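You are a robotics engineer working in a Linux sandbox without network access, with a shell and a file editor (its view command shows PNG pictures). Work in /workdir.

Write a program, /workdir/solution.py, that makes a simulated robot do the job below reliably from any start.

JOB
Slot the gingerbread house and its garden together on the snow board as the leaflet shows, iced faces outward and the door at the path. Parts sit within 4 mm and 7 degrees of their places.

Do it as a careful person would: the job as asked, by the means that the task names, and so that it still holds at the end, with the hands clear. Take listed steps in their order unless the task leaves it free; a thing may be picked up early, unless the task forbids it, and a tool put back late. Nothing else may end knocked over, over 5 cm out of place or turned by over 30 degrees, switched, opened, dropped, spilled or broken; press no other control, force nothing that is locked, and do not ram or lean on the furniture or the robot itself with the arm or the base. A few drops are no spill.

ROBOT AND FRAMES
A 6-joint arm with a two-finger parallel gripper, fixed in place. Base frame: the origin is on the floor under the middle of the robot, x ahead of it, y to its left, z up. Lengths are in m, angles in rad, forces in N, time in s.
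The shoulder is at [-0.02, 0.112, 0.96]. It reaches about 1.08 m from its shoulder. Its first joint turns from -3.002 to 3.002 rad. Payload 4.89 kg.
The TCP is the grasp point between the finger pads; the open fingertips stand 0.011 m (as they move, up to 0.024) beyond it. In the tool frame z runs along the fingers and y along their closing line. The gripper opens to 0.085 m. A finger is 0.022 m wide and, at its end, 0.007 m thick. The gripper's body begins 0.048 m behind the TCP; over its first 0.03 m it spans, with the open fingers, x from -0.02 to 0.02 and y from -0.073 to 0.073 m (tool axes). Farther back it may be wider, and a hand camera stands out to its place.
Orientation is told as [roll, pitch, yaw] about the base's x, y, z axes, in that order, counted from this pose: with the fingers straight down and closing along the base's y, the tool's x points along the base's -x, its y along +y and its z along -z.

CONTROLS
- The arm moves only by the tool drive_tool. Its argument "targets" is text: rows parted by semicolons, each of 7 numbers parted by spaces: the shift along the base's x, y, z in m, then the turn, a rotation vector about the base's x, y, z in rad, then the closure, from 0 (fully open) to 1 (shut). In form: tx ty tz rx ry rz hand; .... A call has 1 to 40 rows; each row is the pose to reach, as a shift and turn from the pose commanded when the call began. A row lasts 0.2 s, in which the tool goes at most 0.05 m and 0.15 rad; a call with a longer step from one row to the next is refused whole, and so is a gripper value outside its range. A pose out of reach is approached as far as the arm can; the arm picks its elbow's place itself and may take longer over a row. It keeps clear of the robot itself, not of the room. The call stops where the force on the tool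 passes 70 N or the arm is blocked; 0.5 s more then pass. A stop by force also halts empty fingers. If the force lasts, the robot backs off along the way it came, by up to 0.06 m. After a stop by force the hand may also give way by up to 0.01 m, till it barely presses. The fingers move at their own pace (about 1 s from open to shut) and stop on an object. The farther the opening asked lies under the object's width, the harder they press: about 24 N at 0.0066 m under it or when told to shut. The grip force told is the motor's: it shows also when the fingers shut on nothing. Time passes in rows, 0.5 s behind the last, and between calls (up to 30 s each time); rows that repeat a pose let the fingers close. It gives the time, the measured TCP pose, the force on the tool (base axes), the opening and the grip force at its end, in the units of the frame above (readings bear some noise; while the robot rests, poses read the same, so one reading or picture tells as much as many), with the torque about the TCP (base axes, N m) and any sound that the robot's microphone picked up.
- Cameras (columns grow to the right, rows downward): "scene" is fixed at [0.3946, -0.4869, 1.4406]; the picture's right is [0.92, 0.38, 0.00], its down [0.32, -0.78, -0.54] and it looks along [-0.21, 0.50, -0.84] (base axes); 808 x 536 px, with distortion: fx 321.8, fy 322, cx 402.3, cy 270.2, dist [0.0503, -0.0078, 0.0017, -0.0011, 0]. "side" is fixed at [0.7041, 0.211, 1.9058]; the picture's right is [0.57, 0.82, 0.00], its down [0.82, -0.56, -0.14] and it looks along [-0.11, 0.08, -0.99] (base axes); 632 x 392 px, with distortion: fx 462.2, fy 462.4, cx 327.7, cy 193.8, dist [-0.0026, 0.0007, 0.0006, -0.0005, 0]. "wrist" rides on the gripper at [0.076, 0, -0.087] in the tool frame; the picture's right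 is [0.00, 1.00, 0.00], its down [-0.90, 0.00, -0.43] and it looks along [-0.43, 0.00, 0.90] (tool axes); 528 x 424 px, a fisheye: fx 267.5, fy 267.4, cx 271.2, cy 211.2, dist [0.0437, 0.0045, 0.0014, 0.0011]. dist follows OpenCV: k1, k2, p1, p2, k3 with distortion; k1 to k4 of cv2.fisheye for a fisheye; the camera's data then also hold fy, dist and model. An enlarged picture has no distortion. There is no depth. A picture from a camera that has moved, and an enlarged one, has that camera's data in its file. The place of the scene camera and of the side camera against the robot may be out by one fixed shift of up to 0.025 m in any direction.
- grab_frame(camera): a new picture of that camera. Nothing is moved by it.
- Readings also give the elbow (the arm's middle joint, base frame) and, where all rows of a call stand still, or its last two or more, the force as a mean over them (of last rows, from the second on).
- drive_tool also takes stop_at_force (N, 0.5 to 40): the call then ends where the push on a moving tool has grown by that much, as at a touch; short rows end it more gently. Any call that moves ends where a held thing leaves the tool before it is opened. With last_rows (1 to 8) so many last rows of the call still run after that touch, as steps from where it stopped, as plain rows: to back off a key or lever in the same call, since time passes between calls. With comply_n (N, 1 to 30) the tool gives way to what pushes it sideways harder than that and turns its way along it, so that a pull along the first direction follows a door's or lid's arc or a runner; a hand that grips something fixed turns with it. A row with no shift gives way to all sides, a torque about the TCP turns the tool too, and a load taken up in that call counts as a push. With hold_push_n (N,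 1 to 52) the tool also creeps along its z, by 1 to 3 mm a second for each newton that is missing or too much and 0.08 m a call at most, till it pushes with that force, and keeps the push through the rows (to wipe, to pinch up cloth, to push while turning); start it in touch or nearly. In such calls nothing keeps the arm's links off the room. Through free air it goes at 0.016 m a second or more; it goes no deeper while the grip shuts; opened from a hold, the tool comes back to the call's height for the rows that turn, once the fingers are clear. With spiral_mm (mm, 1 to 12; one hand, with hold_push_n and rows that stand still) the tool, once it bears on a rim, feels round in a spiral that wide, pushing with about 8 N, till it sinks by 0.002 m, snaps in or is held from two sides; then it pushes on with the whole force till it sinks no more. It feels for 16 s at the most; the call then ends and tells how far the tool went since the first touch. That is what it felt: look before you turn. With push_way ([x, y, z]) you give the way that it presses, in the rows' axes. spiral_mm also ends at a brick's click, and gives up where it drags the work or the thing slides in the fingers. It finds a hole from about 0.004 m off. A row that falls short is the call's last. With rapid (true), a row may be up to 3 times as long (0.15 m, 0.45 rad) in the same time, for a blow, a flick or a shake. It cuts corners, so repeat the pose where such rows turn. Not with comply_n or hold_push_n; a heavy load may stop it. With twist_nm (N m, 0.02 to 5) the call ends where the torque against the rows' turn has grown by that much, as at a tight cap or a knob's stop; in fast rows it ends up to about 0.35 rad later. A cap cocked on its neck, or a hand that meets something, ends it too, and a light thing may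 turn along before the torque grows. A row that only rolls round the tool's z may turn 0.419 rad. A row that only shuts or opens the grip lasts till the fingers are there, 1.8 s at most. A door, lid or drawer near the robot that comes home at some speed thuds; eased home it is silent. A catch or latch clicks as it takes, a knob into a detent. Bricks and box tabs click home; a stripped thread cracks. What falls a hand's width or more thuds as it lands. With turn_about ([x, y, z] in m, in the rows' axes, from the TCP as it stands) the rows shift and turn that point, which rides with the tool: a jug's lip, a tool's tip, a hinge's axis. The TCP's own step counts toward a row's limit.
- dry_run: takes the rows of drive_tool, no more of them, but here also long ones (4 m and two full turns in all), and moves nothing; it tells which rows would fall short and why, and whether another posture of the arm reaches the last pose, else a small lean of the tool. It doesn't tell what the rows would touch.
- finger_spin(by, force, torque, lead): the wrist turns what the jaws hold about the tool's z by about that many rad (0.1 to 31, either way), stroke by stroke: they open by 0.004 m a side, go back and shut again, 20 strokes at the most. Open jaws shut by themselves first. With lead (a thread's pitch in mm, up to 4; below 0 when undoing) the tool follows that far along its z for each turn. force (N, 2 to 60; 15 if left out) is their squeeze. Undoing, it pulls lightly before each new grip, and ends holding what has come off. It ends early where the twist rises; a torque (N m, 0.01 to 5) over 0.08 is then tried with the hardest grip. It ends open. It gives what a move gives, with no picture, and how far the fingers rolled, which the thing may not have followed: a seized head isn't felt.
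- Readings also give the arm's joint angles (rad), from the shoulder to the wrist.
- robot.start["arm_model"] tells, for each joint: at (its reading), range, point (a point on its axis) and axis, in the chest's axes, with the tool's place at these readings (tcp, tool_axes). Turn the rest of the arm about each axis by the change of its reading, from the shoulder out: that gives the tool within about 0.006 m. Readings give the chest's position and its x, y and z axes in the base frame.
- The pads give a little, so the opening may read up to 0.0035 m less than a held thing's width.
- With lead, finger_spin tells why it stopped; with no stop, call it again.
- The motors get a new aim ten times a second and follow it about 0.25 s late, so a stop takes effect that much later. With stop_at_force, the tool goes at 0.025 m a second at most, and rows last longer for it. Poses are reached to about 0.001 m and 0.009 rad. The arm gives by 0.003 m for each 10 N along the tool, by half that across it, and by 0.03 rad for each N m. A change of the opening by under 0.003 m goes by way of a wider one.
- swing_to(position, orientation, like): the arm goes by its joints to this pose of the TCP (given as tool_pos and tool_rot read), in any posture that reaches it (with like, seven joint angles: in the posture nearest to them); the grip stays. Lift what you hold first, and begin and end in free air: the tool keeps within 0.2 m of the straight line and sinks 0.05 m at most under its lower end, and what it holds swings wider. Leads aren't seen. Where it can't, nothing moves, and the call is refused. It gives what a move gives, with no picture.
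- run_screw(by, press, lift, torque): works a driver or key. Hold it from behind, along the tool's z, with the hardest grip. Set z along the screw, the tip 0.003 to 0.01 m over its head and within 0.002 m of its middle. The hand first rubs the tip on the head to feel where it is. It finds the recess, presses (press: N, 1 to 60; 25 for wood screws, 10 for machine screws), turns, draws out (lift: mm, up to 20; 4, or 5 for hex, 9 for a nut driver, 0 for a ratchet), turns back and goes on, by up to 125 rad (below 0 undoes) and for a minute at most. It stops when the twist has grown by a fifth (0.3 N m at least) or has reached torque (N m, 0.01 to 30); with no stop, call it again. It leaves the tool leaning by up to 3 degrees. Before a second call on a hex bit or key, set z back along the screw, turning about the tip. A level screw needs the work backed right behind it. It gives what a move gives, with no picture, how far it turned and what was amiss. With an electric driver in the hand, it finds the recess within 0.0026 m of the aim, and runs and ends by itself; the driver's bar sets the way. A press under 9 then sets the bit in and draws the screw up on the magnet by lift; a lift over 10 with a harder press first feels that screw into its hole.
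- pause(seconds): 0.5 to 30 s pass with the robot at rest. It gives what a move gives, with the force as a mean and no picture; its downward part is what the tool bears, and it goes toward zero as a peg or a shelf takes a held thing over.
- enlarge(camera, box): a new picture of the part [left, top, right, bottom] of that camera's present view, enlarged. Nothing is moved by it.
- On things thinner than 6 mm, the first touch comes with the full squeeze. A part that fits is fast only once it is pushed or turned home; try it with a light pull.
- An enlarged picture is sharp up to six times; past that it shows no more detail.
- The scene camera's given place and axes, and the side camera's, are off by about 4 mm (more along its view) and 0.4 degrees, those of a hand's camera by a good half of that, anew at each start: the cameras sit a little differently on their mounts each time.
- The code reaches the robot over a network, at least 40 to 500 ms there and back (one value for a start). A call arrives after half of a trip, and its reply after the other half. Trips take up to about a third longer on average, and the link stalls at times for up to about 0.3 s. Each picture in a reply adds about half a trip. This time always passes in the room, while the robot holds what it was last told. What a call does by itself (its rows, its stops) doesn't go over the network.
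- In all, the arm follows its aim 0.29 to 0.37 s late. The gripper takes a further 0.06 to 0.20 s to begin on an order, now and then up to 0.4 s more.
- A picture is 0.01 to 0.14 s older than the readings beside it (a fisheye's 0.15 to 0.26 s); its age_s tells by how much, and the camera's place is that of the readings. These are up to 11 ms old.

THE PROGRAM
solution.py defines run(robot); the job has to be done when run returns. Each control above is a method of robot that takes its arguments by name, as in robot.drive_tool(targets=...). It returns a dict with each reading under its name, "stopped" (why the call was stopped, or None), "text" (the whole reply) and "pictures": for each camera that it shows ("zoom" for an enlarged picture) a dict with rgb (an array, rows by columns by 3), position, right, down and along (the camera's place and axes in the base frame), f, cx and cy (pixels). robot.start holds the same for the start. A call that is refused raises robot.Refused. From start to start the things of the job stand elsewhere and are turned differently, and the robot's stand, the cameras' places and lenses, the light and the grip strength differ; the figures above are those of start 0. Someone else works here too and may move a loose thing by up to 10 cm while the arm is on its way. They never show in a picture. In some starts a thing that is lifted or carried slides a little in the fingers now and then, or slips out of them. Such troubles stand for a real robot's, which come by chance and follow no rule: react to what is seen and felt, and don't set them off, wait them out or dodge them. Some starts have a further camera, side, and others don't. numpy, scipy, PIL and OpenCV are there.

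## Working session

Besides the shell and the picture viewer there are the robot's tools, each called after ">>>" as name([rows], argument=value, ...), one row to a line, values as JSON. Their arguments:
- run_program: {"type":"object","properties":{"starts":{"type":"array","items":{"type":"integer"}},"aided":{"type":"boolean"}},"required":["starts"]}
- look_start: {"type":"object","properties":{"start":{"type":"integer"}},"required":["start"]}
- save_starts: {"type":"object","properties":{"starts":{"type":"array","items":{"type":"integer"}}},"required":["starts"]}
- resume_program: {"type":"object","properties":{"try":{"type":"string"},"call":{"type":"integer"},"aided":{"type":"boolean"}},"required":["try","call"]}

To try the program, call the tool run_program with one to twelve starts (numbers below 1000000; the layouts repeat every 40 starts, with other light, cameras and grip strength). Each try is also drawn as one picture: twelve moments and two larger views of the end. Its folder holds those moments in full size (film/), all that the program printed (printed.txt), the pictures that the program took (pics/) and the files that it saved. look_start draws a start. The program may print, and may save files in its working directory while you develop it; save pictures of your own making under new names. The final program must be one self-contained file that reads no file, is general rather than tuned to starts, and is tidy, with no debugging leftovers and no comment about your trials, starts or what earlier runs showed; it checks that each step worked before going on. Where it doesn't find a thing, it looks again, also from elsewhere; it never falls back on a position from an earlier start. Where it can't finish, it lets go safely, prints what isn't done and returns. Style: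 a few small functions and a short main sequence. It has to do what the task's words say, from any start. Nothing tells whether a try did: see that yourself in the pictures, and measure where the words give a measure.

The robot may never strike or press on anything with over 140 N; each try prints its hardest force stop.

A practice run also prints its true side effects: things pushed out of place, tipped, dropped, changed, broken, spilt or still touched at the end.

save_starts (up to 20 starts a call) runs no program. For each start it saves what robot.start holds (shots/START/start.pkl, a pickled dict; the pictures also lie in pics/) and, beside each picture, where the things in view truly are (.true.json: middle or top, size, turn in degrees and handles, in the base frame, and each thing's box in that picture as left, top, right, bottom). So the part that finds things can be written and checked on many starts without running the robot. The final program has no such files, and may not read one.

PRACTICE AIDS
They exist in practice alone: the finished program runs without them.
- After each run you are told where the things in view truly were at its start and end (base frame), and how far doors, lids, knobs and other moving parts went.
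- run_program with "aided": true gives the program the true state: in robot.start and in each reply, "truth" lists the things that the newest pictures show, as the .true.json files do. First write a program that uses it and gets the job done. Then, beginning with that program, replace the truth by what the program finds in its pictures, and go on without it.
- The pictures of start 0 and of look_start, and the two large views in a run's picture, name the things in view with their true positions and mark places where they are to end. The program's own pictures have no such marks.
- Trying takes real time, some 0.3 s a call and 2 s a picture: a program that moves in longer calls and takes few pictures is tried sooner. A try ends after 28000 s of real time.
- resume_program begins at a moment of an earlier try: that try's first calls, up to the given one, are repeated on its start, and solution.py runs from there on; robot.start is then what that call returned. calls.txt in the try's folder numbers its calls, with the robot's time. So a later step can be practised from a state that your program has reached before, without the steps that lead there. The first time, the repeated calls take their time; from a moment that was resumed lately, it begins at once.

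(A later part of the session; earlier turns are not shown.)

>>> run_program(starts=[0,1,2,4,5,6,7,8], aided=true)

```text
start 0: the program ran to its end; ended at 86 s after 35 calls; force stops 0; side effects: cottage wall0 is still touched; picture: runs/013_start0/film.png
truly, at the start (base frame, m): gingerbread side wall middle [0.69, 0.536, 0.782], turned -90.0 degrees; gingerbread door gable middle [0.74, 0.537, 0.801], turned -90.0 degrees; gingerbread roof panel middle [0.587, 0.762, 0.752], turned 35.0 degrees; gingerbread fence middle [0.59, 0.536, 0.767], turned -90.0 degrees; forked fir half middle [0.64, 0.536, 0.783], turned -90.0 degrees; red lollipop middle [0.504, 0.516, 0.746], turned 148.0 degrees; gingerbread side wall middle [0.679, 0.067, 0.782], turned -86.0 degrees; gingerbread window gable middle [0.729, 0.07, 0.801], turned -86.0 degrees; gingerbread roof panel middle [0.678, -0.165, 0.752], turned 33.0 degrees; gingerbread fence middle [0.58, 0.06, 0.767], turned -86.0 degrees; pointed fir half middle [0.63, 0.063, 0.785], turned -86.0 degrees; red lollipop middle [0.652, -0.027, 0.746], turned -152.0 degrees; peppermint stick middle [0.559, -0.127, 0.754], turned -13.0 degrees; grooved snow board middle [0.64, 0.3, 0.748], turned -90.0 degrees; biscuit rack middle [0.665, 0.536, 0.748], turned -90.0 degrees
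truly, at the end (base frame, m): gingerbread side wall middle [0.691, 0.537, 0.808], turned -90.0 degrees; gingerbread door gable middle [0.74, 0.537, 0.801], turned -90.0 degrees; gingerbread roof panel middle [0.587, 0.762, 0.752], turned 35.0 degrees; gingerbread fence middle [0.59, 0.536, 0.767], turned -90.0 degrees; forked fir half middle [0.64, 0.536, 0.783], turned -90.0 degrees; red lollipop middle [0.504, 0.516, 0.746], turned 148.0 degrees; gingerbread side wall middle [0.679, 0.067, 0.782], turned -86.0 degrees; gingerbread window gable middle [0.729, 0.07, 0.801], turned -86.0 degrees; gingerbread roof panel middle [0.678, -0.165, 0.752], turned 33.0 degrees; gingerbread fence middle [0.58, 0.06, 0.767], turned -86.0 degrees; pointed fir half middle [0.63, 0.063, 0.785], turned -86.0 degrees; red lollipop middle [0.652, -0.027, 0.746], turned -152.0 degrees; peppermint stick middle [0.559, -0.127, 0.754], turned -13.0 degrees; biscuit rack middle [0.665, 0.536, 0.748], turned -90.0 degrees; grooved snow board middle [0.64, 0.3, 0.748], turned -90.0 degrees; leaflet middle [0.944, 0.376, 0.873], turned -82.0 degrees
Traceback (most recent call last):
  File "solution.py", line 1406, in run
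    _run(_Logged(robot))
    ~~~~^^^^^^^^^^^^^^^^
  File "solution.py", line 1322, in run
    job.do(number)
    ~~~~~~^^^^^^^^
  File "solution.py", line 1373, in outer
    result = inner(self, *a, **k)
  File "solution.py", line 1307, in do
    if not self.put(plan[1]):
           ~~~~~~~~^^^^^^^^^
  File "solution.py", line 1264, in put
    shown = self.showing_pose(seat)
  File "solution.py", line 1373, in outer
    result = inner(self, *a, **k)
  File "solution.py", line 1139, in showing_pose
    eyes = [spot(tool @ CAMERA)] + [spot(self.scene.whole.camera())] * self.scene_works
                                   ~~~~~~~~~~~~~~~~~~~~~~~~~~~~~~~~~~^~~~~~~~~~~~~~~~~~
TypeError: can't multiply sequence by non-int of type 'numpy.bool'

start 1: the program ran to its end; ended at 78 s after 34 calls; force stops 0; side effects: cottage wall0 is still touched; picture: runs/013_start1/film.png
truly, at the start (base frame, m): gingerbread side wall middle [0.763, 0.533, 0.782], turned -94.0 degrees; gingerbread door gable middle [0.813, 0.53, 0.801], turned -94.0 degrees; gingerbread roof panel middle [0.706, 0.734, 0.752], turned -20.0 degrees; gingerbread fence middle [0.664, 0.54, 0.767], turned -94.0 degrees; forked fir half middle [0.714, 0.537, 0.783], turned -94.0 degrees; red lollipop middle [0.626, 0.578, 0.746], turned 33.0 degrees; gingerbread side wall middle [0.655, 0.063, 0.782], turned -86.0 degrees; gingerbread window gable middle [0.705, 0.067, 0.801], turned -86.0 degrees; gingerbread roof panel middle [0.788, -0.132, 0.752], turned -77.0 degrees; gingerbread fence middle [0.555, 0.056, 0.767], turned -86.0 degrees; pointed fir half middle [0.605, 0.06, 0.785], turned -86.0 degrees; red lollipop middle [0.672, -0.079, 0.746], turned -156.0 degrees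; peppermint stick middle [0.531, -0.099, 0.754], turned -12.0 degrees
truly, at the end (base frame, m): gingerbread side wall middle [0.763, 0.532, 0.808], turned -94.0 degrees; gingerbread door gable middle [0.813, 0.53, 0.801], turned -94.0 degrees; gingerbread roof panel middle [0.706, 0.734, 0.752], turned -20.0 degrees; gingerbread fence middle [0.664, 0.54, 0.767], turned -94.0 degrees; forked fir half middle [0.714, 0.537, 0.783], turned -94.0 degrees; red lollipop middle [0.626, 0.578, 0.746], turned 33.0 degrees; gingerbread side wall middle [0.655, 0.063, 0.782], turned -86.0 degrees; gingerbread window gable middle [0.705, 0.067, 0.801], turned -86.0 degrees; gingerbread roof panel middle [0.788, -0.132, 0.752], turned -77.0 degrees; gingerbread fence middle [0.555, 0.056, 0.767], turned -86.0 degrees; pointed fir half middle [0.605, 0.06, 0.785], turned -86.0 degrees; red lollipop middle [0.672, -0.079, 0.746], turned -156.0 degrees; peppermint stick middle [0.531, -0.099, 0.754], turned -12.0 degrees; biscuit rack middle [0.739, 0.535, 0.748], turned -94.0 degrees; grooved snow board middle [0.69, 0.3, 0.748], turned -90.0 degrees; leaflet middle [0.997, 0.356, 0.873], turned -101.0 degrees
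Traceback (most recent call last):
  File "solution.py", line 1406, in run
    _run(_Logged(robot))
    ~~~~^^^^^^^^^^^^^^^^
  File "solution.py", line 1322, in run
    job.do(number)
    ~~~~~~^^^^^^^^
  File "solution.py", line 1373, in outer
    result = inner(self, *a, **k)
  File "solution.py", line 1307, in do
    if not self.put(plan[1]):
           ~~~~~~~~^^^^^^^^^
  File "solution.py", line 1264, in put
    shown = self.showing_pose(seat)
  File "solution.py", line 1373, in outer
    result = inner(self, *a, **k)
  File "solution.py", line 1139, in showing_pose
    eyes = [spot(tool @ CAMERA)] + [spot(self.scene.whole.camera())] * self.scene_works
                                   ~~~~~~~~~~~~~~~~~~~~~~~~~~~~~~~~~~^~~~~~~~~~~~~~~~~~
TypeError: can't multiply sequence by non-int of type 'numpy.bool'

start 2: the program ran to its end; ended at 84 s after 34 calls; force stops 0; side effects: cottage wall0 is still touched; picture: runs/013_start2/film.png
truly, at the start (base frame, m): gingerbread side wall middle [0.661, 0.453, 0.782], turned -82.0 degrees; gingerbread door gable middle [0.71, 0.46, 0.801], turned -82.0 degrees; gingerbread roof panel middle [0.584, 0.642, 0.752], turned 41.0 degrees; gingerbread fence middle [0.562, 0.439, 0.767], turned -82.0 degrees; forked fir half middle [0.611, 0.446, 0.783], turned -82.0 degrees; red lollipop middle [0.777, 0.48, 0.746], turned -5.0 degrees; gingerbread side wall middle [0.754, -0.062, 0.782], turned -77.0 degrees; gingerbread window gable middle [0.803, -0.051, 0.801], turned -77.0 degrees; gingerbread roof panel middle [0.701, -0.276, 0.752], turned -31.0 degrees; gingerbread fence middle [0.657, -0.085, 0.767], turned -77.0 degrees; pointed fir half middle [0.706, -0.074, 0.785], turned -77.0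 degrees; red lollipop middle [0.558, 0.007, 0.746], turned 70.0 degrees; peppermint stick middle [0.56, -0.099, 0.754], turned 13.0 degrees; wooden rest middle [0.56, -0.099, 0.747], turned 13.0 degrees; biscuit rack middle [0.73, -0.068, 0.748], turned -77.0 degrees
truly, at the end (base frame, m): gingerbread side wall middle [0.661, 0.452, 0.808], turned -82.0 degrees; gingerbread door gable middle [0.71, 0.46, 0.801], turned -82.0 degrees; gingerbread roof panel middle [0.584, 0.642, 0.752], turned 41.0 degrees; gingerbread fence middle [0.562, 0.439, 0.767], turned -82.0 degrees; forked fir half middle [0.611, 0.446, 0.783], turned -82.0 degrees; red lollipop middle [0.777, 0.48, 0.746], turned -5.0 degrees; gingerbread side wall middle [0.754, -0.062, 0.782], turned -77.0 degrees; gingerbread window gable middle [0.803, -0.051, 0.801], turned -77.0 degrees; gingerbread roof panel middle [0.701, -0.276, 0.752], turned -31.0 degrees; gingerbread fence middle [0.657, -0.085, 0.767], turned -77.0 degrees; pointed fir half middle [0.706, -0.074, 0.785], turned -77.0 degrees; red lollipop middle [0.558, 0.007, 0.746], turned 70.0 degrees; peppermint stick middle [0.56, -0.099, 0.754], turned 13.0 degrees; biscuit rack middle [0.636, 0.449, 0.748], turned -82.0 degrees; grooved snow board middle [0.69, 0.2, 0.748], turned -90.0 degrees; leaflet middle [0.989, 0.16, 0.873], turned -99.0 degrees
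Traceback (most recent call last):
  File "solution.py", line 1406, in run
    _run(_Logged(robot))
    ~~~~^^^^^^^^^^^^^^^^
  File "solution.py", line 1322, in run
    job.do(number)
    ~~~~~~^^^^^^^^
  File "solution.py", line 1373, in outer
    result = inner(self, *a, **k)
  File "solution.py", line 1307, in do
    if not self.put(plan[1]):
           ~~~~~~~~^^^^^^^^^
  File "solution.py", line 1264, in put
    shown = self.showing_pose(seat)
  File "solution.py", line 1373, in outer
    result = inner(self, *a, **k)
  File "solution.py", line 1139, in showing_pose
    eyes = [spot(tool @ CAMERA)] + [spot(self.scene.whole.camera())] * self.scene_works
                                   ~~~~~~~~~~~~~~~~~~~~~~~~~~~~~~~~~~^~~~~~~~~~~~~~~~~~
TypeError: can't multiply sequence by non-int of type 'numpy.bool'

start 4: the program ran to its end; ended at 86 s after 37 calls; force stops 0; side effects: cottage wall0 is still touched; picture: runs/013_start4/film.png
truly, at the start (base frame, m): gingerbread side wall middle [0.733, 0.587, 0.782], turned -85.0 degrees; gingerbread door gable middle [0.783, 0.591, 0.801], turned -85.0 degrees; gingerbread roof panel middle [0.741, 0.798, 0.752], turned 123.0 degrees; gingerbread fence middle [0.634, 0.578, 0.767], turned -85.0 degrees; forked fir half middle [0.683, 0.583, 0.783], turned -85.0 degrees; red lollipop middle [0.888, 0.597, 0.746], turned -113.0 degrees; gingerbread side wall middle [0.685, 0.112, 0.782], turned -92.0 degrees; gingerbread window gable middle [0.735, 0.11, 0.801], turned -92.0 degrees; gingerbread roof panel middle [0.958, -0.049, 0.752], turned 141.0 degrees; gingerbread fence middle [0.585, 0.115, 0.767], turned -92.0 degrees; pointed fir half middle [0.635, 0.113, 0.785], turned -92.0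 degrees; red lollipop middle [0.575, 0.443, 0.746], turned 167.0 degrees; peppermint stick middle [0.655, -0.042, 0.754], turned 32.0 degrees; wooden rest middle [0.655, -0.042, 0.747], turned 32.0 degrees; biscuit rack middle [0.66, 0.112, 0.748], turned -92.0 degrees
truly, at the end (base frame, m): gingerbread side wall middle [0.733, 0.587, 0.808], turned -85.0 degrees; gingerbread door gable middle [0.783, 0.591, 0.801], turned -85.0 degrees; gingerbread roof panel middle [0.741, 0.798, 0.752], turned 123.0 degrees; gingerbread fence middle [0.634, 0.578, 0.767], turned -85.0 degrees; forked fir half middle [0.683, 0.583, 0.783], turned -85.0 degrees; red lollipop middle [0.888, 0.597, 0.746], turned -113.0 degrees; gingerbread side wall middle [0.685, 0.112, 0.782], turned -92.0 degrees; gingerbread window gable middle [0.735, 0.11, 0.801], turned -92.0 degrees; gingerbread roof panel middle [0.958, -0.049, 0.752], turned 141.0 degrees; gingerbread fence middle [0.585, 0.115, 0.767], turned -92.0 degrees; pointed fir half middle [0.635, 0.113, 0.785], turned -92.0 degrees; red lollipop middle [0.575, 0.443, 0.746], turned 167.0 degrees; peppermint stick middle [0.655, -0.042, 0.754], turned 32.0 degrees; biscuit rack middle [0.708, 0.585, 0.748], turned -85.0 degrees; grooved snow board middle [0.74, 0.35, 0.748], turned -90.0 degrees; leaflet middle [1.035, 0.366, 0.873], turned -88.0 degrees
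Traceback (most recent call last):
  File "solution.py", line 1406, in run
    _run(_Logged(robot))
    ~~~~^^^^^^^^^^^^^^^^
  File "solution.py", line 1322, in run
    job.do(number)
    ~~~~~~^^^^^^^^
  File "solution.py", line 1373, in outer
    result = inner(self, *a, **k)
  File "solution.py", line 1307, in do
    if not self.put(plan[1]):
           ~~~~~~~~^^^^^^^^^
  File "solution.py", line 1264, in put
    shown = self.showing_pose(seat)
  File "solution.py", line 1373, in outer
    result = inner(self, *a, **k)
  File "solution.py", line 1139, in showing_pose
    eyes = [spot(tool @ CAMERA)] + [spot(self.scene.whole.camera())] * self.scene_works
                                   ~~~~~~~~~~~~~~~~~~~~~~~~~~~~~~~~~~^~~~~~~~~~~~~~~~~~
TypeError: can't multiply sequence by non-int of type 'numpy.bool'

start 5: the program ran to its end; ended at 79 s after 34 calls; force stops 0; side effects: cottage wall0 is still touched; picture: runs/013_start5/film.png
truly, at the start (base frame, m): gingerbread side wall middle [0.6, 0.443, 0.782], turned -90.0 degrees; gingerbread door gable middle [0.65, 0.443, 0.801], turned -90.0 degrees; gingerbread roof panel middle [0.786, 0.618, 0.752], turned 160.0 degrees; gingerbread fence middle [0.5, 0.443, 0.767], turned -90.0 degrees; forked fir half middle [0.55, 0.443, 0.783], turned -90.0 degrees; red lollipop middle [0.741, 0.378, 0.746], turned -59.0 degrees; gingerbread side wall middle [0.616, -0.044, 0.782], turned -88.0 degrees; gingerbread window gable middle [0.666, -0.042, 0.801], turned -88.0 degrees; gingerbread roof panel middle [0.605, -0.191, 0.752], turned -87.0 degrees; gingerbread fence middle [0.516, -0.048, 0.767], turned -88.0 degrees; pointed fir half middle [0.566, -0.046, 0.785], turned -88.0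 degrees; red lollipop middle [0.635, -0.294, 0.746], turned -103.0 degrees; peppermint stick middle [0.478, -0.205, 0.754], turned -29.0 degrees; biscuit rack middle [0.575, 0.443, 0.748], turned -90.0 degrees
truly, at the end (base frame, m): gingerbread side wall middle [0.6, 0.442, 0.808], turned -90.0 degrees; gingerbread door gable middle [0.65, 0.443, 0.801], turned -90.0 degrees; gingerbread roof panel middle [0.786, 0.618, 0.752], turned 160.0 degrees; gingerbread fence middle [0.5, 0.443, 0.767], turned -90.0 degrees; forked fir half middle [0.55, 0.443, 0.783], turned -90.0 degrees; red lollipop middle [0.741, 0.378, 0.746], turned -59.0 degrees; gingerbread side wall middle [0.616, -0.044, 0.782], turned -88.0 degrees; gingerbread window gable middle [0.666, -0.042, 0.801], turned -88.0 degrees; gingerbread roof panel middle [0.605, -0.191, 0.752], turned -87.0 degrees; gingerbread fence middle [0.516, -0.048, 0.767], turned -88.0 degrees; pointed fir half middle [0.566, -0.046, 0.785], turned -88.0 degrees; red lollipop middle [0.635, -0.294, 0.746], turned -103.0 degrees; peppermint stick middle [0.478, -0.205, 0.754], turned -29.0 degrees; biscuit rack middle [0.575, 0.443, 0.748], turned -90.0 degrees; grooved snow board middle [0.59, 0.2, 0.748], turned -90.0 degrees; leaflet middle [0.903, 0.212, 0.873], turned -86.0 degrees
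Traceback (most recent call last):
  File "solution.py", line 1406, in run
    _run(_Logged(robot))
    ~~~~^^^^^^^^^^^^^^^^
  File "solution.py", line 1322, in run
    job.do(number)
    ~~~~~~^^^^^^^^
  File "solution.py", line 1373, in outer
    result = inner(self, *a, **k)
  File "solution.py", line 1307, in do
    if not self.put(plan[1]):
           ~~~~~~~~^^^^^^^^^
  File "solution.py", line 1264, in put
    shown = self.showing_pose(seat)
  File "solution.py", line 1373, in outer
    result = inner(self, *a, **k)
  File "solution.py", line 1139, in showing_pose
    eyes = [spot(tool @ CAMERA)] + [spot(self.scene.whole.camera())] * self.scene_works
                                   ~~~~~~~~~~~~~~~~~~~~~~~~~~~~~~~~~~^~~~~~~~~~~~~~~~~~
TypeError: can't multiply sequence by non-int of type 'numpy.bool'

start 6: the program ran to its end; ended at 85 s after 36 calls; force stops 0; side effects: cottage wall0 is still touched; picture: runs/013_start6/film.png
truly, at the start (base frame, m): gingerbread side wall middle [0.71, 0.437, 0.782], turned -87.0 degrees; gingerbread door gable middle [0.76, 0.44, 0.801], turned -87.0 degrees; gingerbread roof panel middle [0.645, 0.63, 0.752], turned -27.0 degrees; gingerbread fence middle [0.611, 0.432, 0.767], turned -87.0 degrees; forked fir half middle [0.66, 0.435, 0.783], turned -87.0 degrees; red lollipop middle [0.55, 0.346, 0.746], turned -20.0 degrees; gingerbread side wall middle [0.653, -0.031, 0.782], turned -91.0 degrees; gingerbread window gable middle [0.703, -0.032, 0.801], turned -91.0 degrees; gingerbread roof panel middle [0.845, -0.187, 0.752], turned 127.0 degrees; gingerbread fence middle [0.553, -0.029, 0.767], turned -91.0 degrees; pointed fir half middle [0.603, -0.03, 0.785], turned -91.0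 degrees; red lollipop middle [0.823, -0.039, 0.746], turned -145.0 degrees; peppermint stick middle [0.563, -0.223, 0.754], turned -31.0 degrees; biscuit rack middle [0.628, -0.03, 0.748], turned -91.0 degrees; wooden rest middle [0.563, -0.223, 0.747], turned -31.0 degrees; grooved snow board middle [0.69, 0.2, 0.748], turned -90.0 degrees
truly, at the end (base frame, m): gingerbread side wall middle [0.711, 0.437, 0.808], turned -87.0 degrees; gingerbread door gable middle [0.76, 0.44, 0.801], turned -87.0 degrees; gingerbread roof panel middle [0.645, 0.63, 0.752], turned -27.0 degrees; gingerbread fence middle [0.611, 0.432, 0.767], turned -87.0 degrees; forked fir half middle [0.66, 0.435, 0.783], turned -87.0 degrees; red lollipop middle [0.55, 0.346, 0.746], turned -20.0 degrees; gingerbread side wall middle [0.653, -0.031, 0.782], turned -91.0 degrees; gingerbread window gable middle [0.703, -0.032, 0.801], turned -91.0 degrees; gingerbread roof panel middle [0.845, -0.187, 0.752], turned 127.0 degrees; gingerbread fence middle [0.553, -0.029, 0.767], turned -91.0 degrees; pointed fir half middle [0.603, -0.03, 0.785], turned -91.0 degrees; red lollipop middle [0.823, -0.039, 0.746], turned -145.0 degrees; peppermint stick middle [0.563, -0.223, 0.754], turned -31.0 degrees; biscuit rack middle [0.685, 0.436, 0.748], turned -87.0 degrees; grooved snow board middle [0.69, 0.2, 0.748], turned -90.0 degrees; leaflet middle [0.993, 0.155, 0.873], turned -100.0 degrees
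Traceback (most recent call last):
  File "solution.py", line 1406, in run
    _run(_Logged(robot))
    ~~~~^^^^^^^^^^^^^^^^
  File "solution.py", line 1322, in run
    job.do(number)
    ~~~~~~^^^^^^^^
  File "solution.py", line 1373, in outer
    result = inner(self, *a, **k)
  File "solution.py", line 1307, in do
    if not self.put(plan[1]):
           ~~~~~~~~^^^^^^^^^
  File "solution.py", line 1264, in put
    shown = self.showing_pose(seat)
  File "solution.py", line 1373, in outer
    result = inner(self, *a, **k)
  File "solution.py", line 1139, in showing_pose
    eyes = [spot(tool @ CAMERA)] + [spot(self.scene.whole.camera())] * self.scene_works
                                   ~~~~~~~~~~~~~~~~~~~~~~~~~~~~~~~~~~^~~~~~~~~~~~~~~~~~
TypeError: can't multiply sequence by non-int of type 'numpy.bool'

start 7: the program ran to its end; ended at 247 s after 56 calls; force stops 0; side effects: cottage wall0 is still touched; picture: runs/013_start7/film.png
truly, at the start (base frame, m): gingerbread side wall middle [0.667, 0.434, 0.782], turned -91.0 degrees; gingerbread door gable middle [0.717, 0.433, 0.801], turned -91.0 degrees; gingerbread roof panel middle [0.508, 0.634, 0.752], turned -135.0 degrees; gingerbread fence middle [0.567, 0.435, 0.767], turned -91.0 degrees; forked fir half middle [0.617, 0.434, 0.783], turned -91.0 degrees; red lollipop middle [0.432, 0.319, 0.746], turned 55.0 degrees; gingerbread side wall middle [0.62, -0.09, 0.782], turned -93.0 degrees; gingerbread window gable middle [0.67, -0.092, 0.801], turned -93.0 degrees; gingerbread roof panel middle [0.738, -0.316, 0.752], turned -51.0 degrees; gingerbread fence middle [0.52, -0.086, 0.767], turned -93.0 degrees; pointed fir half middle [0.57, -0.088, 0.785], turned -93.0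 degrees; red lollipop middle [0.453, -0.121, 0.746], turned -34.0 degrees; peppermint stick middle [0.503, -0.271, 0.754], turned -16.0 degrees; biscuit rack middle [0.595, -0.089, 0.748], turned -93.0 degrees; wooden rest middle [0.503, -0.271, 0.747], turned -17.0 degrees; grooved snow board middle [0.59, 0.15, 0.748], turned -90.0 degrees
truly, at the end (base frame, m): gingerbread side wall middle [0.667, 0.434, 0.808], turned -91.0 degrees; gingerbread door gable middle [0.717, 0.433, 0.801], turned -91.0 degrees; gingerbread roof panel middle [0.508, 0.634, 0.752], turned -135.0 degrees; gingerbread fence middle [0.567, 0.435, 0.767], turned -91.0 degrees; forked fir half middle [0.617, 0.434, 0.783], turned -91.0 degrees; red lollipop middle [0.432, 0.319, 0.746], turned 55.0 degrees; gingerbread side wall middle [0.62, -0.09, 0.782], turned -93.0 degrees; gingerbread window gable middle [0.67, -0.092, 0.801], turned -93.0 degrees; gingerbread roof panel middle [0.738, -0.316, 0.752], turned -51.0 degrees; gingerbread fence middle [0.52, -0.086, 0.767], turned -93.0 degrees; pointed fir half middle [0.57, -0.088, 0.785], turned -93.0 degrees; red lollipop middle [0.453, -0.121, 0.746], turned -34.0 degrees; peppermint stick middle [0.503, -0.271, 0.754], turned -16.0 degrees; biscuit rack middle [0.642, 0.434, 0.748], turned -91.0 degrees; grooved snow board middle [0.59, 0.15, 0.748], turned -90.0 degrees; leaflet middle [0.908, 0.128, 0.873], turned -79.0 degrees
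Traceback (most recent call last):
  File "solution.py", line 1406, in run
    _run(_Logged(robot))
    ~~~~^^^^^^^^^^^^^^^^
  File "solution.py", line 1322, in run
    job.do(number)
    ~~~~~~^^^^^^^^
  File "solution.py", line 1373, in outer
    result = inner(self, *a, **k)
  File "solution.py", line 1307, in do
    if not self.put(plan[1]):
           ~~~~~~~~^^^^^^^^^
  File "solution.py", line 1264, in put
    shown = self.showing_pose(seat)
  File "solution.py", line 1373, in outer
    result = inner(self, *a, **k)
  File "solution.py", line 1139, in showing_pose
    eyes = [spot(tool @ CAMERA)] + [spot(self.scene.whole.camera())] * self.scene_works
                                   ~~~~~~~~~~~~~~~~~~~~~~~~~~~~~~~~~~^~~~~~~~~~~~~~~~~~
TypeError: can't multiply sequence by non-int of type 'numpy.bool'

start 8: the program ran to its end; ended at 86 s after 37 calls; force stops 0; side effects: cottage wall0 is still touched; picture: runs/013_start8/film.png
truly, at the start (base frame, m): gingerbread side wall middle [0.62, 0.62, 0.782], turned -103.0 degrees; gingerbread door gable middle [0.669, 0.609, 0.801], turned -103.0 degrees; gingerbread roof panel middle [0.702, 0.825, 0.752], turned -53.0 degrees; gingerbread fence middle [0.523, 0.642, 0.767], turned -103.0 degrees; forked fir half middle [0.572, 0.631, 0.783], turned -103.0 degrees; red lollipop middle [0.428, 0.402, 0.746], turned -87.0 degrees; gingerbread side wall middle [0.663, 0.072, 0.782], turned -79.0 degrees; gingerbread window gable middle [0.712, 0.082, 0.801], turned -79.0 degrees; gingerbread roof panel middle [0.596, -0.134, 0.752], turned -175.0 degrees; gingerbread fence middle [0.565, 0.052, 0.767], turned -79.0 degrees; pointed fir half middle [0.614, 0.062, 0.785], turned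 -79.0 degrees; red lollipop middle [0.446, -0.065, 0.746], turned 19.0 degrees; peppermint stick middle [0.438, 0.029, 0.754], turned -25.0 degrees; grooved snow board middle [0.59, 0.35, 0.748], turned -90.0 degrees; wooden rest middle [0.438, 0.029, 0.747], turned -25.0 degrees; biscuit rack middle [0.638, 0.067, 0.748], turned -79.0 degrees
truly, at the end (base frame, m): gingerbread side wall middle [0.619, 0.619, 0.808], turned -103.0 degrees; gingerbread door gable middle [0.669, 0.609, 0.801], turned -103.0 degrees; gingerbread roof panel middle [0.702, 0.825, 0.752], turned -53.0 degrees; gingerbread fence middle [0.523, 0.642, 0.767], turned -103.0 degrees; forked fir half middle [0.572, 0.631, 0.783], turned -103.0 degrees; red lollipop middle [0.428, 0.402, 0.746], turned -87.0 degrees; gingerbread side wall middle [0.663, 0.072, 0.782], turned -79.0 degrees; gingerbread window gable middle [0.712, 0.082, 0.801], turned -79.0 degrees; gingerbread roof panel middle [0.596, -0.134, 0.752], turned -175.0 degrees; gingerbread fence middle [0.565, 0.052, 0.767], turned -79.0 degrees; pointed fir half middle [0.614, 0.062, 0.785], turned -79.0 degrees; red lollipop middle [0.446, -0.065, 0.746], turned 19.0 degrees; peppermint stick middle [0.438, 0.029, 0.754], turned -25.0 degrees; biscuit rack middle [0.596, 0.626, 0.748], turned -103.0 degrees; grooved snow board middle [0.59, 0.35, 0.748], turned -90.0 degrees; leaflet middle [0.883, 0.371, 0.873], turned -86.0 degrees
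Traceback (most recent call last):
  File "solution.py", line 1406, in run
    _run(_Logged(robot))
    ~~~~^^^^^^^^^^^^^^^^
  File "solution.py", line 1322, in run
    job.do(number)
    ~~~~~~^^^^^^^^
  File "solution.py", line 1373, in outer
    result = inner(self, *a, **k)
  File "solution.py", line 1307, in do
    if not self.put(plan[1]):
           ~~~~~~~~^^^^^^^^^
  File "solution.py", line 1264, in put
    shown = self.showing_pose(seat)
  File "solution.py", line 1373, in outer
    result = inner(self, *a, **k)
  File "solution.py", line 1139, in showing_pose
    eyes = [spot(tool @ CAMERA)] + [spot(self.scene.whole.camera())] * self.scene_works
                                   ~~~~~~~~~~~~~~~~~~~~~~~~~~~~~~~~~~^~~~~~~~~~~~~~~~~~
TypeError: can't multiply sequence by non-int of type 'numpy.bool'
```

```bash
cd /workdir && ls && wc -l src/*.py && cat build.sh && cat src/g_job.py
```

```text
build.sh
cal0.npy
dev.py
geo.py
grid.py
lib0.py
mont.py
o1.txt
o2.txt
off.py
pics
probe1.py
runs
shots
show.py
solution.py
src
start0
t1.py
t10.py
t11.py
t12.py
t13.py
t14.py
t15.py
t2.py
t3.py
t4.py
t5.py
t6.py
t7.py
t8.py
t9.py
tab.py
tmp_m.png
tmp_n.png
v1.py
   77 src/a_core.py
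  219 src/b_shapes.py
  119 src/c_arm.py
  121 src/d_plan.py
  248 src/e_vision.py
  123 src/f_find.py
  417 src/g_job.py
 1324 total
#!/bin/bash
# build.sh [extra files]: concatenates the sources
cat src/*.py "$@" > solution.py && python -c "import ast;ast.parse(open('solution.py').read())" && wc -l solution.py

# ---------------------------------------------------------------- the job

HOME = shift(*HOUSE)
GROOVE, SLOT, TAB, HOLE, LAID = (11, 11, (1.2, 0.7)), (32, 66, (1.5, 1.5)), (11.5, 11.5, (1.5, 1.2)), \
    (11, 11, (1.3, 1.3)), (0, 4, (1, 1))
STEPS = (
    [('wall', HOME @ spin(Z, side) @ shift(0, -42, -SUNK) @ STAND, GROOVE) for side in (-90, 90)]
    + [(kind, HOME @ spin(Z, side) @ shift(0, -47.2) @ STAND, SLOT)
       for kind, side in (('window gable', 180), ('door gable', 0))]
    + [('roof', HOME @ spin(Z, side) @ shift(z=112) @ spin(Y, 45) @ shift(48.4), TAB) for side in (180, 0)]
    + [('stick', HOME @ shift(z=118.8) @ STAND, LAID),
       ('forked fir', shift(*FIR_GROOVE, -SUNK) @ STAND, GROOVE),
       ('pointed fir', shift(*FIR_GROOVE) @ spin(Z, 90) @ STAND, SLOT)]
    + [('lollipop', shift(*at, 46 - SUNK), HOLE) for at in HOLES]
    + [('fence', shift(*at, -SUNK) @ STAND, GROOVE) for at in FENCE_GROOVES])
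TURNABLE = {'stick': [spin(Y, 180)], 'forked fir': [spin(Y, 180)], 'pointed fir': [spin(Y, 180)],
            'lollipop': [spin(Z, angle) for angle in range(15, 360, 15)]}
LOOSE_KINDS = {'roof': 2, 'stick': 1, 'lollipop': 2}
TRIES = [(0, 0), (0, 0), (0, 1), (0, -1), (1, 0), (-1, 0), (0, 0), (1, 1), (-1, -1), (-1, 1), (1, -1), (0, 2), (0, -2)]
SLIPS = grid(range(-12, 13, 2), [0], range(-10, 15, 2), [0], range(-27, 28, 3), [0])
SHOVES = grid(range(-108, 109, 6), range(-108, 109, 6), [0], [0], [0], range(-15, 16, 5))


class Dropped(Exception):
    """The held thing has left the fingers."""


class Job:
    def __init__(self, robot):
        self.arm = Arm(robot)
        self.wrist, self.scene = Eye(self.arm, 'wrist'), Eye(self.arm, 'scene')
        self.planner = Planner(self.arm, 740)
        self.things = self.planner.things
        self.board = self.top = self.held = self.hold = self.grip = None
        self.done, self.scene_works = {}, False

    # ------------------------------------------------------------ moving

    def load(self):
        return carried(self.hold, self.held.beads()) if self.held else None

    def travel(self, target, opening=None):
        """Takes the tool, with what it holds, to the target by a free way."""
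        opening = self.arm.opening if opening is None else opening
        way = self.planner.way(self.arm.aim, target, max(opening, self.arm.width), self.load(), [self.held])
        if way is None:
            raise Trouble('there is no free way')
        self.arm.opening = opening
        arrived = self.arm.move(*way, target)
        self.check_grip()
        if not arrived:
            raise Trouble('the arm was stopped on its way')

    def viewpoint(self, point, distance, yaw, lean):
        tool = spin(Z, yaw) @ spin(Y, 180 + lean)
        camera = tool @ CAMERA
        return self.planner.raised(pose(point - distance * camera[:3, 2] - spot(camera)) @ tool)

    def go_to_see(self, point, distance, yaw=0, lean=0):
        self.travel(self.viewpoint(point, distance, yaw, lean), 85)

    def on_board(self, x, y, z=-THICK):
        return apply(self.board.pose, (x, y, z))

    def others(self, thing):
        return [other for other in self.things if other is not thing]

    # ------------------------------------------------------------ finding the things

    def find_board(self):
        for y in (250, 0, 500, -250):
            centre = np.array([700, y, self.planner.table])
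            self.go_to_see(centre, 480, lean=5)
            self.wrist.adapt(self.wrist.look(), centre + grid(range(-200, 200, 10), range(-400, 400, 10), [0]))
            view = self.wrist.look()
            board = search('board', [view], [], centre, 450, range(-135, -44, 4))
            if board and fit([board], [view], [], (10, 10, 10, 0, 0, 4), reaches=(10, 5, 3)) > 0.5:
                self.board = board
                self.things.append(board)
                return view
        raise Trouble('the snow board was not found')

    def calibrate(self, views, reaches):
        """Finds the board's place and the hand camera's error from views of the board from several sides."""
        met = fit([self.board], views, [], (10, 10, 10, 0, 0, 4), reaches=reaches, mount_loose=(4,) * 3 + (0.4,) * 3)
        if met < 0.6:
            raise Trouble('the views of the snow board do not agree')
        self.planner.table = self.on_board(0, 0)[2]

    def calibrate_scene(self, views):
        """Finds the error of the fixed camera from where it shows board and racks; tells whether that worked."""
        seen = search('board', views, [], self.on_board(0, 0), 260, [heading(self.board.pose[:3, 0])])
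        if seen is None:
            return False
        self.scene.mount = inv(views[0].told) @ pose(spot(self.board.pose) - spot(seen.pose)) @ views[0].told
        fixed = [thing for thing in self.things if thing.kind in ('board', 'rack') or thing.base]
        return [fit(group, views, self.things, (0,) * 6, reaches=reaches, mount_loose=(15,) * 3 + (0.4,) * 3)
                for group, reaches in (([self.board], (8, 5, 3)), (fixed, (3, 1.5, 1, 0.7)))][-1] > 0.4

    def survey(self):
        wide, close, fixed, racks = [self.find_board()], [], [], []
        yaw = heading(self.board.pose[:3, 0])
        for turn, lean, distance in ((0, 0, 270), (120, -25, 270), (180, 0, 270), (90, 25, 300)):
            self.go_to_see(self.on_board(0, 0, 0), distance, yaw + turn, lean)
            close.append(self.wrist.look(self.on_board(0, 0, 0), 150))
        self.go_to_see(self.on_board(0, 130), 350, yaw + 90, 10)
        wide.append(self.wrist.look())
        self.calibrate(close, (8, 5, 3, 1.5, 1))
        self.scene.adapt(self.scene.whole, self.on_board(0, 0) + grid(range(-120, 300, 6), range(-400, 400, 6), [0]))
        for side in (1, -1):
            self.go_to_see(self.on_board(side * 420, 40), 400, yaw + 90, 10)
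            wide.append(self.wrist.look())
            fixed += [self.scene.look(self.on_board(x, 0), 170) for x in (0, -side * 230)]
            rack = search('rack', wide, self.things, self.on_board(side * 260, 0), 220, yaw + np.arange(-32, 33, 4))
            if rack is None:
                raise Trouble('a rack was not found')
            self.go_to_see(spot(rack.pose), 300, yaw + 90)
            wide.append(self.wrist.look())
            racks.append((rack, self.wrist.look(apply(rack.pose, (0, 20, 20)), 130)))
        self.calibrate(close + wide, (2, 1, 0.7))
        self.take_stock(racks)
        self.top = table_top(wide, self.on_board(0, 0))
        leaflet = search('leaflet', wide, self.things, self.on_board(0, 260), 330, yaw + np.arange(-24, 25, 3))
        self.things += [leaflet] if leaflet else []
        self.find_loose(wide, self.on_board(0, 0), 660)
        self.scene_works = self.calibrate_scene(fixed)

    def take_stock(self, racks):
        """Adds the racks with their plates, and tells the gables apart and the fir halves."""
        firs, gables = [], []
        for rack, view in racks:
            rack.pose[2, 3] = self.board.pose[2, 3]
            plates = stock(rack, view, self.things)
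            if plates is None:
                raise Trouble('the plates in a rack were not recognised')
            self.things += [rack, *plates]
            firs.append((fork_in(plates[1], view, self.things), plates[1]))
            gables.append((-window_in(plates[3], view, self.things), plates[3]))
        for kind, pair in (('forked fir', firs), ('door gable', gables)):
            thing = max(pair, key=lambda entry: entry[0])[1]
            thing.kind, thing.solids = kind, SHAPES[kind]

    def find_loose(self, views, centre, half):
        """Adds those of the roofs, the stick and the lollipops that are still missing and show in the views."""
        for kind, count in LOOSE_KINDS.items():
            for _ in range(count - sum(thing.kind == kind for thing in self.things)):
                thing = search(kind, views, self.things, centre, half, within=self.top)
                if thing and examine(thing, views, self.things) > 0.15:
                    self.things.append(thing)
                    if kind == 'stick' and not any(other.kind == 'rest' for other in self.things):
                        under = spot(thing.pose) * (1, 1, 0) + Z * self.planner.table
                        self.things.append(Thing('rest', frame(under, thing.pose[:3, 2], Z)))

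    def look_for(self, kind, near):
        """Looks round the place, then over the whole table, till all things of that kind are known."""
        stations = [(near, 300, 0), (near, 300, 70), (near, 300, -70)]
        stations += [(self.on_board(x, 60), 380, turn) for turn in (0, 60) for x in (420, 210, 0, -210, -420)]
        for centre, distance, turn in stations:
            if sum(thing.kind == kind for thing in self.things) == LOOSE_KINDS[kind]:
                return
            try:
                self.go_to_see(centre, distance, heading(centre) + turn, 10)
            except Trouble:
                continue
            self.find_loose([self.wrist.look()], centre * (1, 1, 0) + Z * self.planner.table, 300)

    def track(self, base, view):
        """Keeps up with the board or a rack, and with what stands in it."""
        group = [thing for thing in self.things if base in (thing, thing.base)]
        before = base.pose
        fit([base], [view], self.things, (0.5, 0.5, 0, 0, 0, 0.2))
        for thing in group:
            thing.pose = thing.pose if thing is base else base.pose @ inv(before) @ thing.pose

    def inspect(self, thing):
        """Looks at the thing from where most of it shows, and fits it; returns the share of its contour met."""
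        options = [self.viewpoint(thing.middle(), 230, yaw, lean) for yaw in range(0, 360, 45) for lean in (0, -20)]
        options = [tool for tool in options if self.planner.gap([tool], 85) >= ROOM]
        values = [promise(thing, spot(tool @ CAMERA), self.things, self.arm.beads(tool), lambda way: 1)
                  * (0.3 + abs(unit(spot(tool @ CAMERA) - thing.middle()) @ thing.pose[:3, 2]))
                  * (1 - apart(tool, self.arm.aim)[1] / 500) for tool in options]
        self.travel(options[np.argmax(values)], 85)
        view = self.wrist.look(thing.middle(), thing.radius() + 40)
        about = pose(thing.middle()) @ pose(turn=turn_of(thing.pose))
        return follow([thing], [view], self.things, about, (1, 1, 1, 1, 1, 1),
                      grid(range(-8, 9, 2), range(-8, 9, 2), (-3, 0, 3), (-6, 0, 6), [0], range(-15, 16, 3)))

    # ------------------------------------------------------------ choosing

    def seats(self, step):
        kind, goal, joint = step
        return [Seat(self.board, goal @ turn, *joint) for turn in [np.eye(4)] + TURNABLE.get(kind, [])]

    def direct(self, thing, step):
        """A grip that serves from where the thing is to its seat in the step, with that seat; or None."""
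        choices = grips(thing)
        if thing.kind == 'lollipop':
            choices = [grip._replace(cost=grip.cost + 3 * abs(grip.tool[2, 1]))
                       for grip in choices if grip.tool[2, 0] < -0.4]
        return self.planner.transfer(thing, self.seats(step), choices)

    def detour(self, thing, step):
        """A grip and a free place on the table from where the thing can go on to its seat; or None."""
        height, resting = (9, spin(Y, 81)) if thing.kind == 'lollipop' else (0, np.eye(4))
        spots = sorted(grid(range(-480, 481, 40), range(-168, 200, 40)), key=lambda at: norm(at - (0, -168)))
        spots = [at for at in spots if self.top.distance(self.on_board(*at)[None])[0] < -35]
        useful = []
        for at, yaw in product(spots, (-90, 90, 0, 180, -45, -135)):
            seat = Seat(self.board, shift(*at, height - THICK) @ spin(Z, yaw) @ resting, *LAID)
            beads = carried(seat.pose, thing.beads())
            if len(useful) > 30 or min(other.gap(beads, 10) for other in self.others(thing)) < 10:
                continue
            useful.append(seat)
            plan = self.planner.transfer(thing, [seat], grips(thing))
            where, thing.pose = thing.pose, seat.pose
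            onward = plan and self.direct(thing, step)
            thing.pose = where
            if onward:
                return plan
        return None

    def showing_pose(self, seat):
        """A pose near the seat in which the cameras see well how the held thing has moved between the pads."""
        thing, hover = self.held, pose(seat.lift) @ seat.pose
        spots = [spot(hover) + 70 * Z] + [self.on_board(*at, 70) for at in ((0, -50), (90, 0), (-90, 0), (0, -150))]
        poses = [hover] + [pose(at) @ spin(Z, turn) @ pose(turn=turn_of(hover))
                           for turn in (0, 45, -45, 90, -90) for at in spots]
        tools, values = [where @ inv(self.hold) for where in poses], []
        for where, tool in zip(poses, tools):
            free = where is hover or self.planner.gap([tool], self.arm.width, self.load(), [thing]) >= ROOM
            eyes = [spot(tool @ CAMERA)] + [spot(self.scene.whole.camera())] * self.scene_works
            values.append(free and sum(
                promise(Thing(thing.kind, where), eye, self.others(thing), self.arm.beads(tool),
                        lambda way: 1 - (way @ tool[:3, 1]) ** 2) for eye in eyes))
        return next(tool for tool, value in zip(tools, values) if value >= min(0.7 * max(values), 130))

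    # ------------------------------------------------------------ handling

    def check_place(self, thing):
        """Refines the thing's pose from where the hand is now; tells whether the thing is still there."""
        view = self.wrist.look(apply(self.arm.pose, (15, 0, HOVER + 25)), 50 if thing.kind == 'lollipop' else 90)
        if thing.base is None:
            return examine(thing, [view], self.things) > 0.4
        self.track(thing.base, view)
        return fit([thing], [view], self.things, (0.5, 0.1, 0.5, 0.3, 0.1, 0.3)) > 0.3

    def close_on(self, thing, grip):
        """Shuts the fingers with a squeeze that suits the thing; tells whether they hold it."""
        fragile = 'fir' in thing.kind
        self.arm.open_to(grip.width - (0.9 if fragile else 5))
        for _ in range(3):
            if fragile and self.arm.squeeze < 2:
                self.arm.open_to(self.arm.opening - 0.35)
        return self.holds(grip)

    def holds(self, grip):
        return self.arm.squeeze > 0.7 and -2.5 < self.arm.width - grip.width < 2.5

    def check_grip(self):
        if self.held and not self.holds(self.grip):
            raise Dropped

    def pick(self, thing, grip):
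        """Takes the thing and lifts it clear; tells whether that worked."""
        expected = thing.pose @ grip.tool
        self.travel(expected @ shift(z=-HOVER), grip.opening)
        if not self.check_place(thing):
            self.lost(thing)
            return False
        tool = thing.pose @ grip.tool
        if thing.kind == 'lollipop':
            tool = pose(spot(thing.pose) - apply(expected, spot(inv(grip.tool)))) @ expected
        if apart(tool, expected)[0] > 5 or apart(thing.pose @ grip.tool, expected)[1] > 8:
            return False
        self.arm.move(tool @ shift(z=-FINGERTIP), step=15)
        self.arm.settle(tool @ shift(z=-FINGERTIP), within=1)
        if self.arm.move(tool, step=5, stop_at_force=8):
            self.arm.settle(tool, within=0.9)
            if self.close_on(thing, grip):
                miss = inv(self.arm.pose) @ tool
                self.hold = pose(spot(miss) * (1, 0, 1), turn_of(miss) * Y) @ inv(tool) @ thing.pose
                self.held, self.grip, thing.base = thing, grip, None
                self.arm.move(pose(thing.lift) @ tool, step=6)
                self.check_grip()
                return True
        self.arm.open_to(grip.opening)
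        self.arm.move(tool @ shift(z=-HOVER), step=10)
        return False

    def lost(self, thing):
        if thing.kind not in LOOSE_KINDS:
            raise Trouble('the %s is not where it was' % thing.kind)
        self.things.remove(thing)
        self.look_for(thing.kind, thing.middle())

    def check_hold(self, base=None):
        """Measures how the thing sits in the fingers now, and where the base under it is."""
        thing = self.held
        thing.pose = self.arm.pose @ self.hold
        views = [self.wrist.look(apply(self.arm.pose, (20, 0, 50)), 60 if thing.kind == 'lollipop' else 80)]
        views += [self.scene.look(thing.middle(), 100)] if self.scene_works else []
        tool = views[0].tool
        thing.pose = tool @ self.hold
        if base:
            self.track(base, views[0])
        wobble = 0.5 if thing.kind in ('roof', 'lollipop') else 0.1
        met = follow([thing], views, self.things, tool @ shift(z=12), (0.6, 0.15, 0.6, wobble, 0.5, wobble), SLIPS)
        self.hold = inv(tool) @ thing.pose
        return met

    def lower(self, goal, up, heights, force):
        """Lowers the held thing through these heights over its goal; tells whether it met nothing."""
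        before = self.arm.force
        rows = [pose(up * height) @ goal @ inv(self.hold) for height in [*heights, heights[-1], heights[-1]]]
        through = self.arm.drive(rows, stop_at_force=2 * force)
        self.check_grip()
        return through and (self.arm.force - before) @ up < force

    def insert(self, seat, offset):
        """One try to feel the held thing into its seat; tells whether it sits there."""
        thing, up, along = self.held, seat.up, seat.pose[:3, 0]
        force = 1.5 if 'fir' in thing.kind else 2.5
        goal = pose(offset[0] * seat.slack[0] * along + offset[1] * seat.slack[1] * np.cross(up, along)) @ seat.pose
        above = pose(up * (seat.clear + 3)) @ goal @ inv(self.hold)
        entered = self.arm.move(above, step=5, stop_at_force=6)
        if entered:
            self.arm.settle(above, apply(self.hold, (0, 0, -46 * (thing.kind == 'lollipop'))), 0.4)
            heights = [*np.arange(seat.clear + 2, seat.clear - 3, -1), *np.arange(seat.clear - 3, seat.rim + 3, -4),
                       *np.arange(min(seat.rim + 3, seat.clear - 3), max(seat.rim - 4, 0), -1)]
            entered = not seat.rim or self.lower(goal, up, heights, force)
        if entered:
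            self.lower(goal, up, [*np.arange(seat.rim - 4, 3, -3), 3, 2, 1, 0.2], 2 * force)
            self.check_hold()
            if self.sits(thing, seat.pose, 2.8):
                return True
        self.arm.move(pose(seat.lift) @ goal @ inv(self.hold), step=8)
        self.check_grip()
        return False

    def sits(self, thing, goal, within):
        distance, angle = apart(thing.pose, goal)
        if thing.kind in ('lollipop', 'stick'):
            angle = np.degrees(np.arccos(min(abs(thing.pose[:3, 2] @ goal[:3, 2]), 1)))
        return distance < within and angle < 1.6 * within

    def let_go(self, seat):
        thing, self.held = self.held, None
        thing.pose, thing.lift = seat.pose, seat.lift
        thing.base = seat.base if seat.rim or thing.kind == 'stick' else None
        self.arm.open_to(self.grip.opening)
        self.arm.move(self.arm.aim @ shift(z=-HOVER), step=12)

    def put(self, seat):
        """Takes the held thing to the seat, feels it in and lets go; tells whether that worked."""
        for offset in TRIES:
            shown = self.showing_pose(seat)
            self.travel(shown)
            self.check_hold(seat.base)
            hover = pose(seat.lift) @ seat.pose @ inv(self.hold)
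            if self.planner.grip_gap(self.held, seat.pose, self.grip._replace(tool=inv(self.hold)), seat.lift) < -1:
                return False
            if apart(shown, hover)[0] > 15 or apart(shown, hover)[1] > 15:
                self.travel(hover)
                self.check_hold(seat.base)
            if self.insert(seat, offset):
                self.let_go(seat)
                return True
        return False

    def recover(self):
        thing, self.held = self.held, None
        thing.pose = self.arm.pose @ self.hold
        self.arm.move(shift(z=60) @ self.arm.aim, step=10)
        for yaw in (0, 90, -90):
            self.go_to_see(thing.middle() * (1, 1, 0) + Z * 756, 300, yaw, 0)
            self.wrist.look()
        raise Trouble('the %s was dropped' % thing.kind)

    def candidates(self, kind):
        """The unplaced things of that kind, from left to right."""
        if kind in LOOSE_KINDS:
            self.look_for(kind, self.on_board(0, 0))
        found = [thing for thing in self.things if thing.kind == kind and thing not in self.done.values()]
        if not found:
            raise Trouble('no %s was found' % kind)
        return sorted(found, key=lambda thing: apply(inv(self.board.pose), thing.middle())[0])

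    def do(self, number):
        step = STEPS[number]
        for _ in range(8):
            thing = self.candidates(step[0])[0]
            final = self.direct(thing, step)
            plan = final or self.detour(thing, step)
            if plan is None:
                raise Trouble('the %s cannot be taken where it is' % thing.kind)
            try:
                if not self.pick(thing, plan[0]):
                    continue
                if not self.put(plan[1]):
                    raise Trouble('the %s does not go into its place' % thing.kind)
            except Dropped:
                self.recover()
            if final and self.inspect(thing) > 0.4 and self.sits(thing, plan[1].pose, 3.5):
                self.done[number] = thing
                return
        raise Trouble('the %s could not be put in its place' % step[0])


def run(robot):
    job = Job(robot)
    try:
        job.survey()
        for number in range(len(STEPS)):
            job.do(number)
    except Trouble as trouble:
        print('Stopped:', trouble)
```

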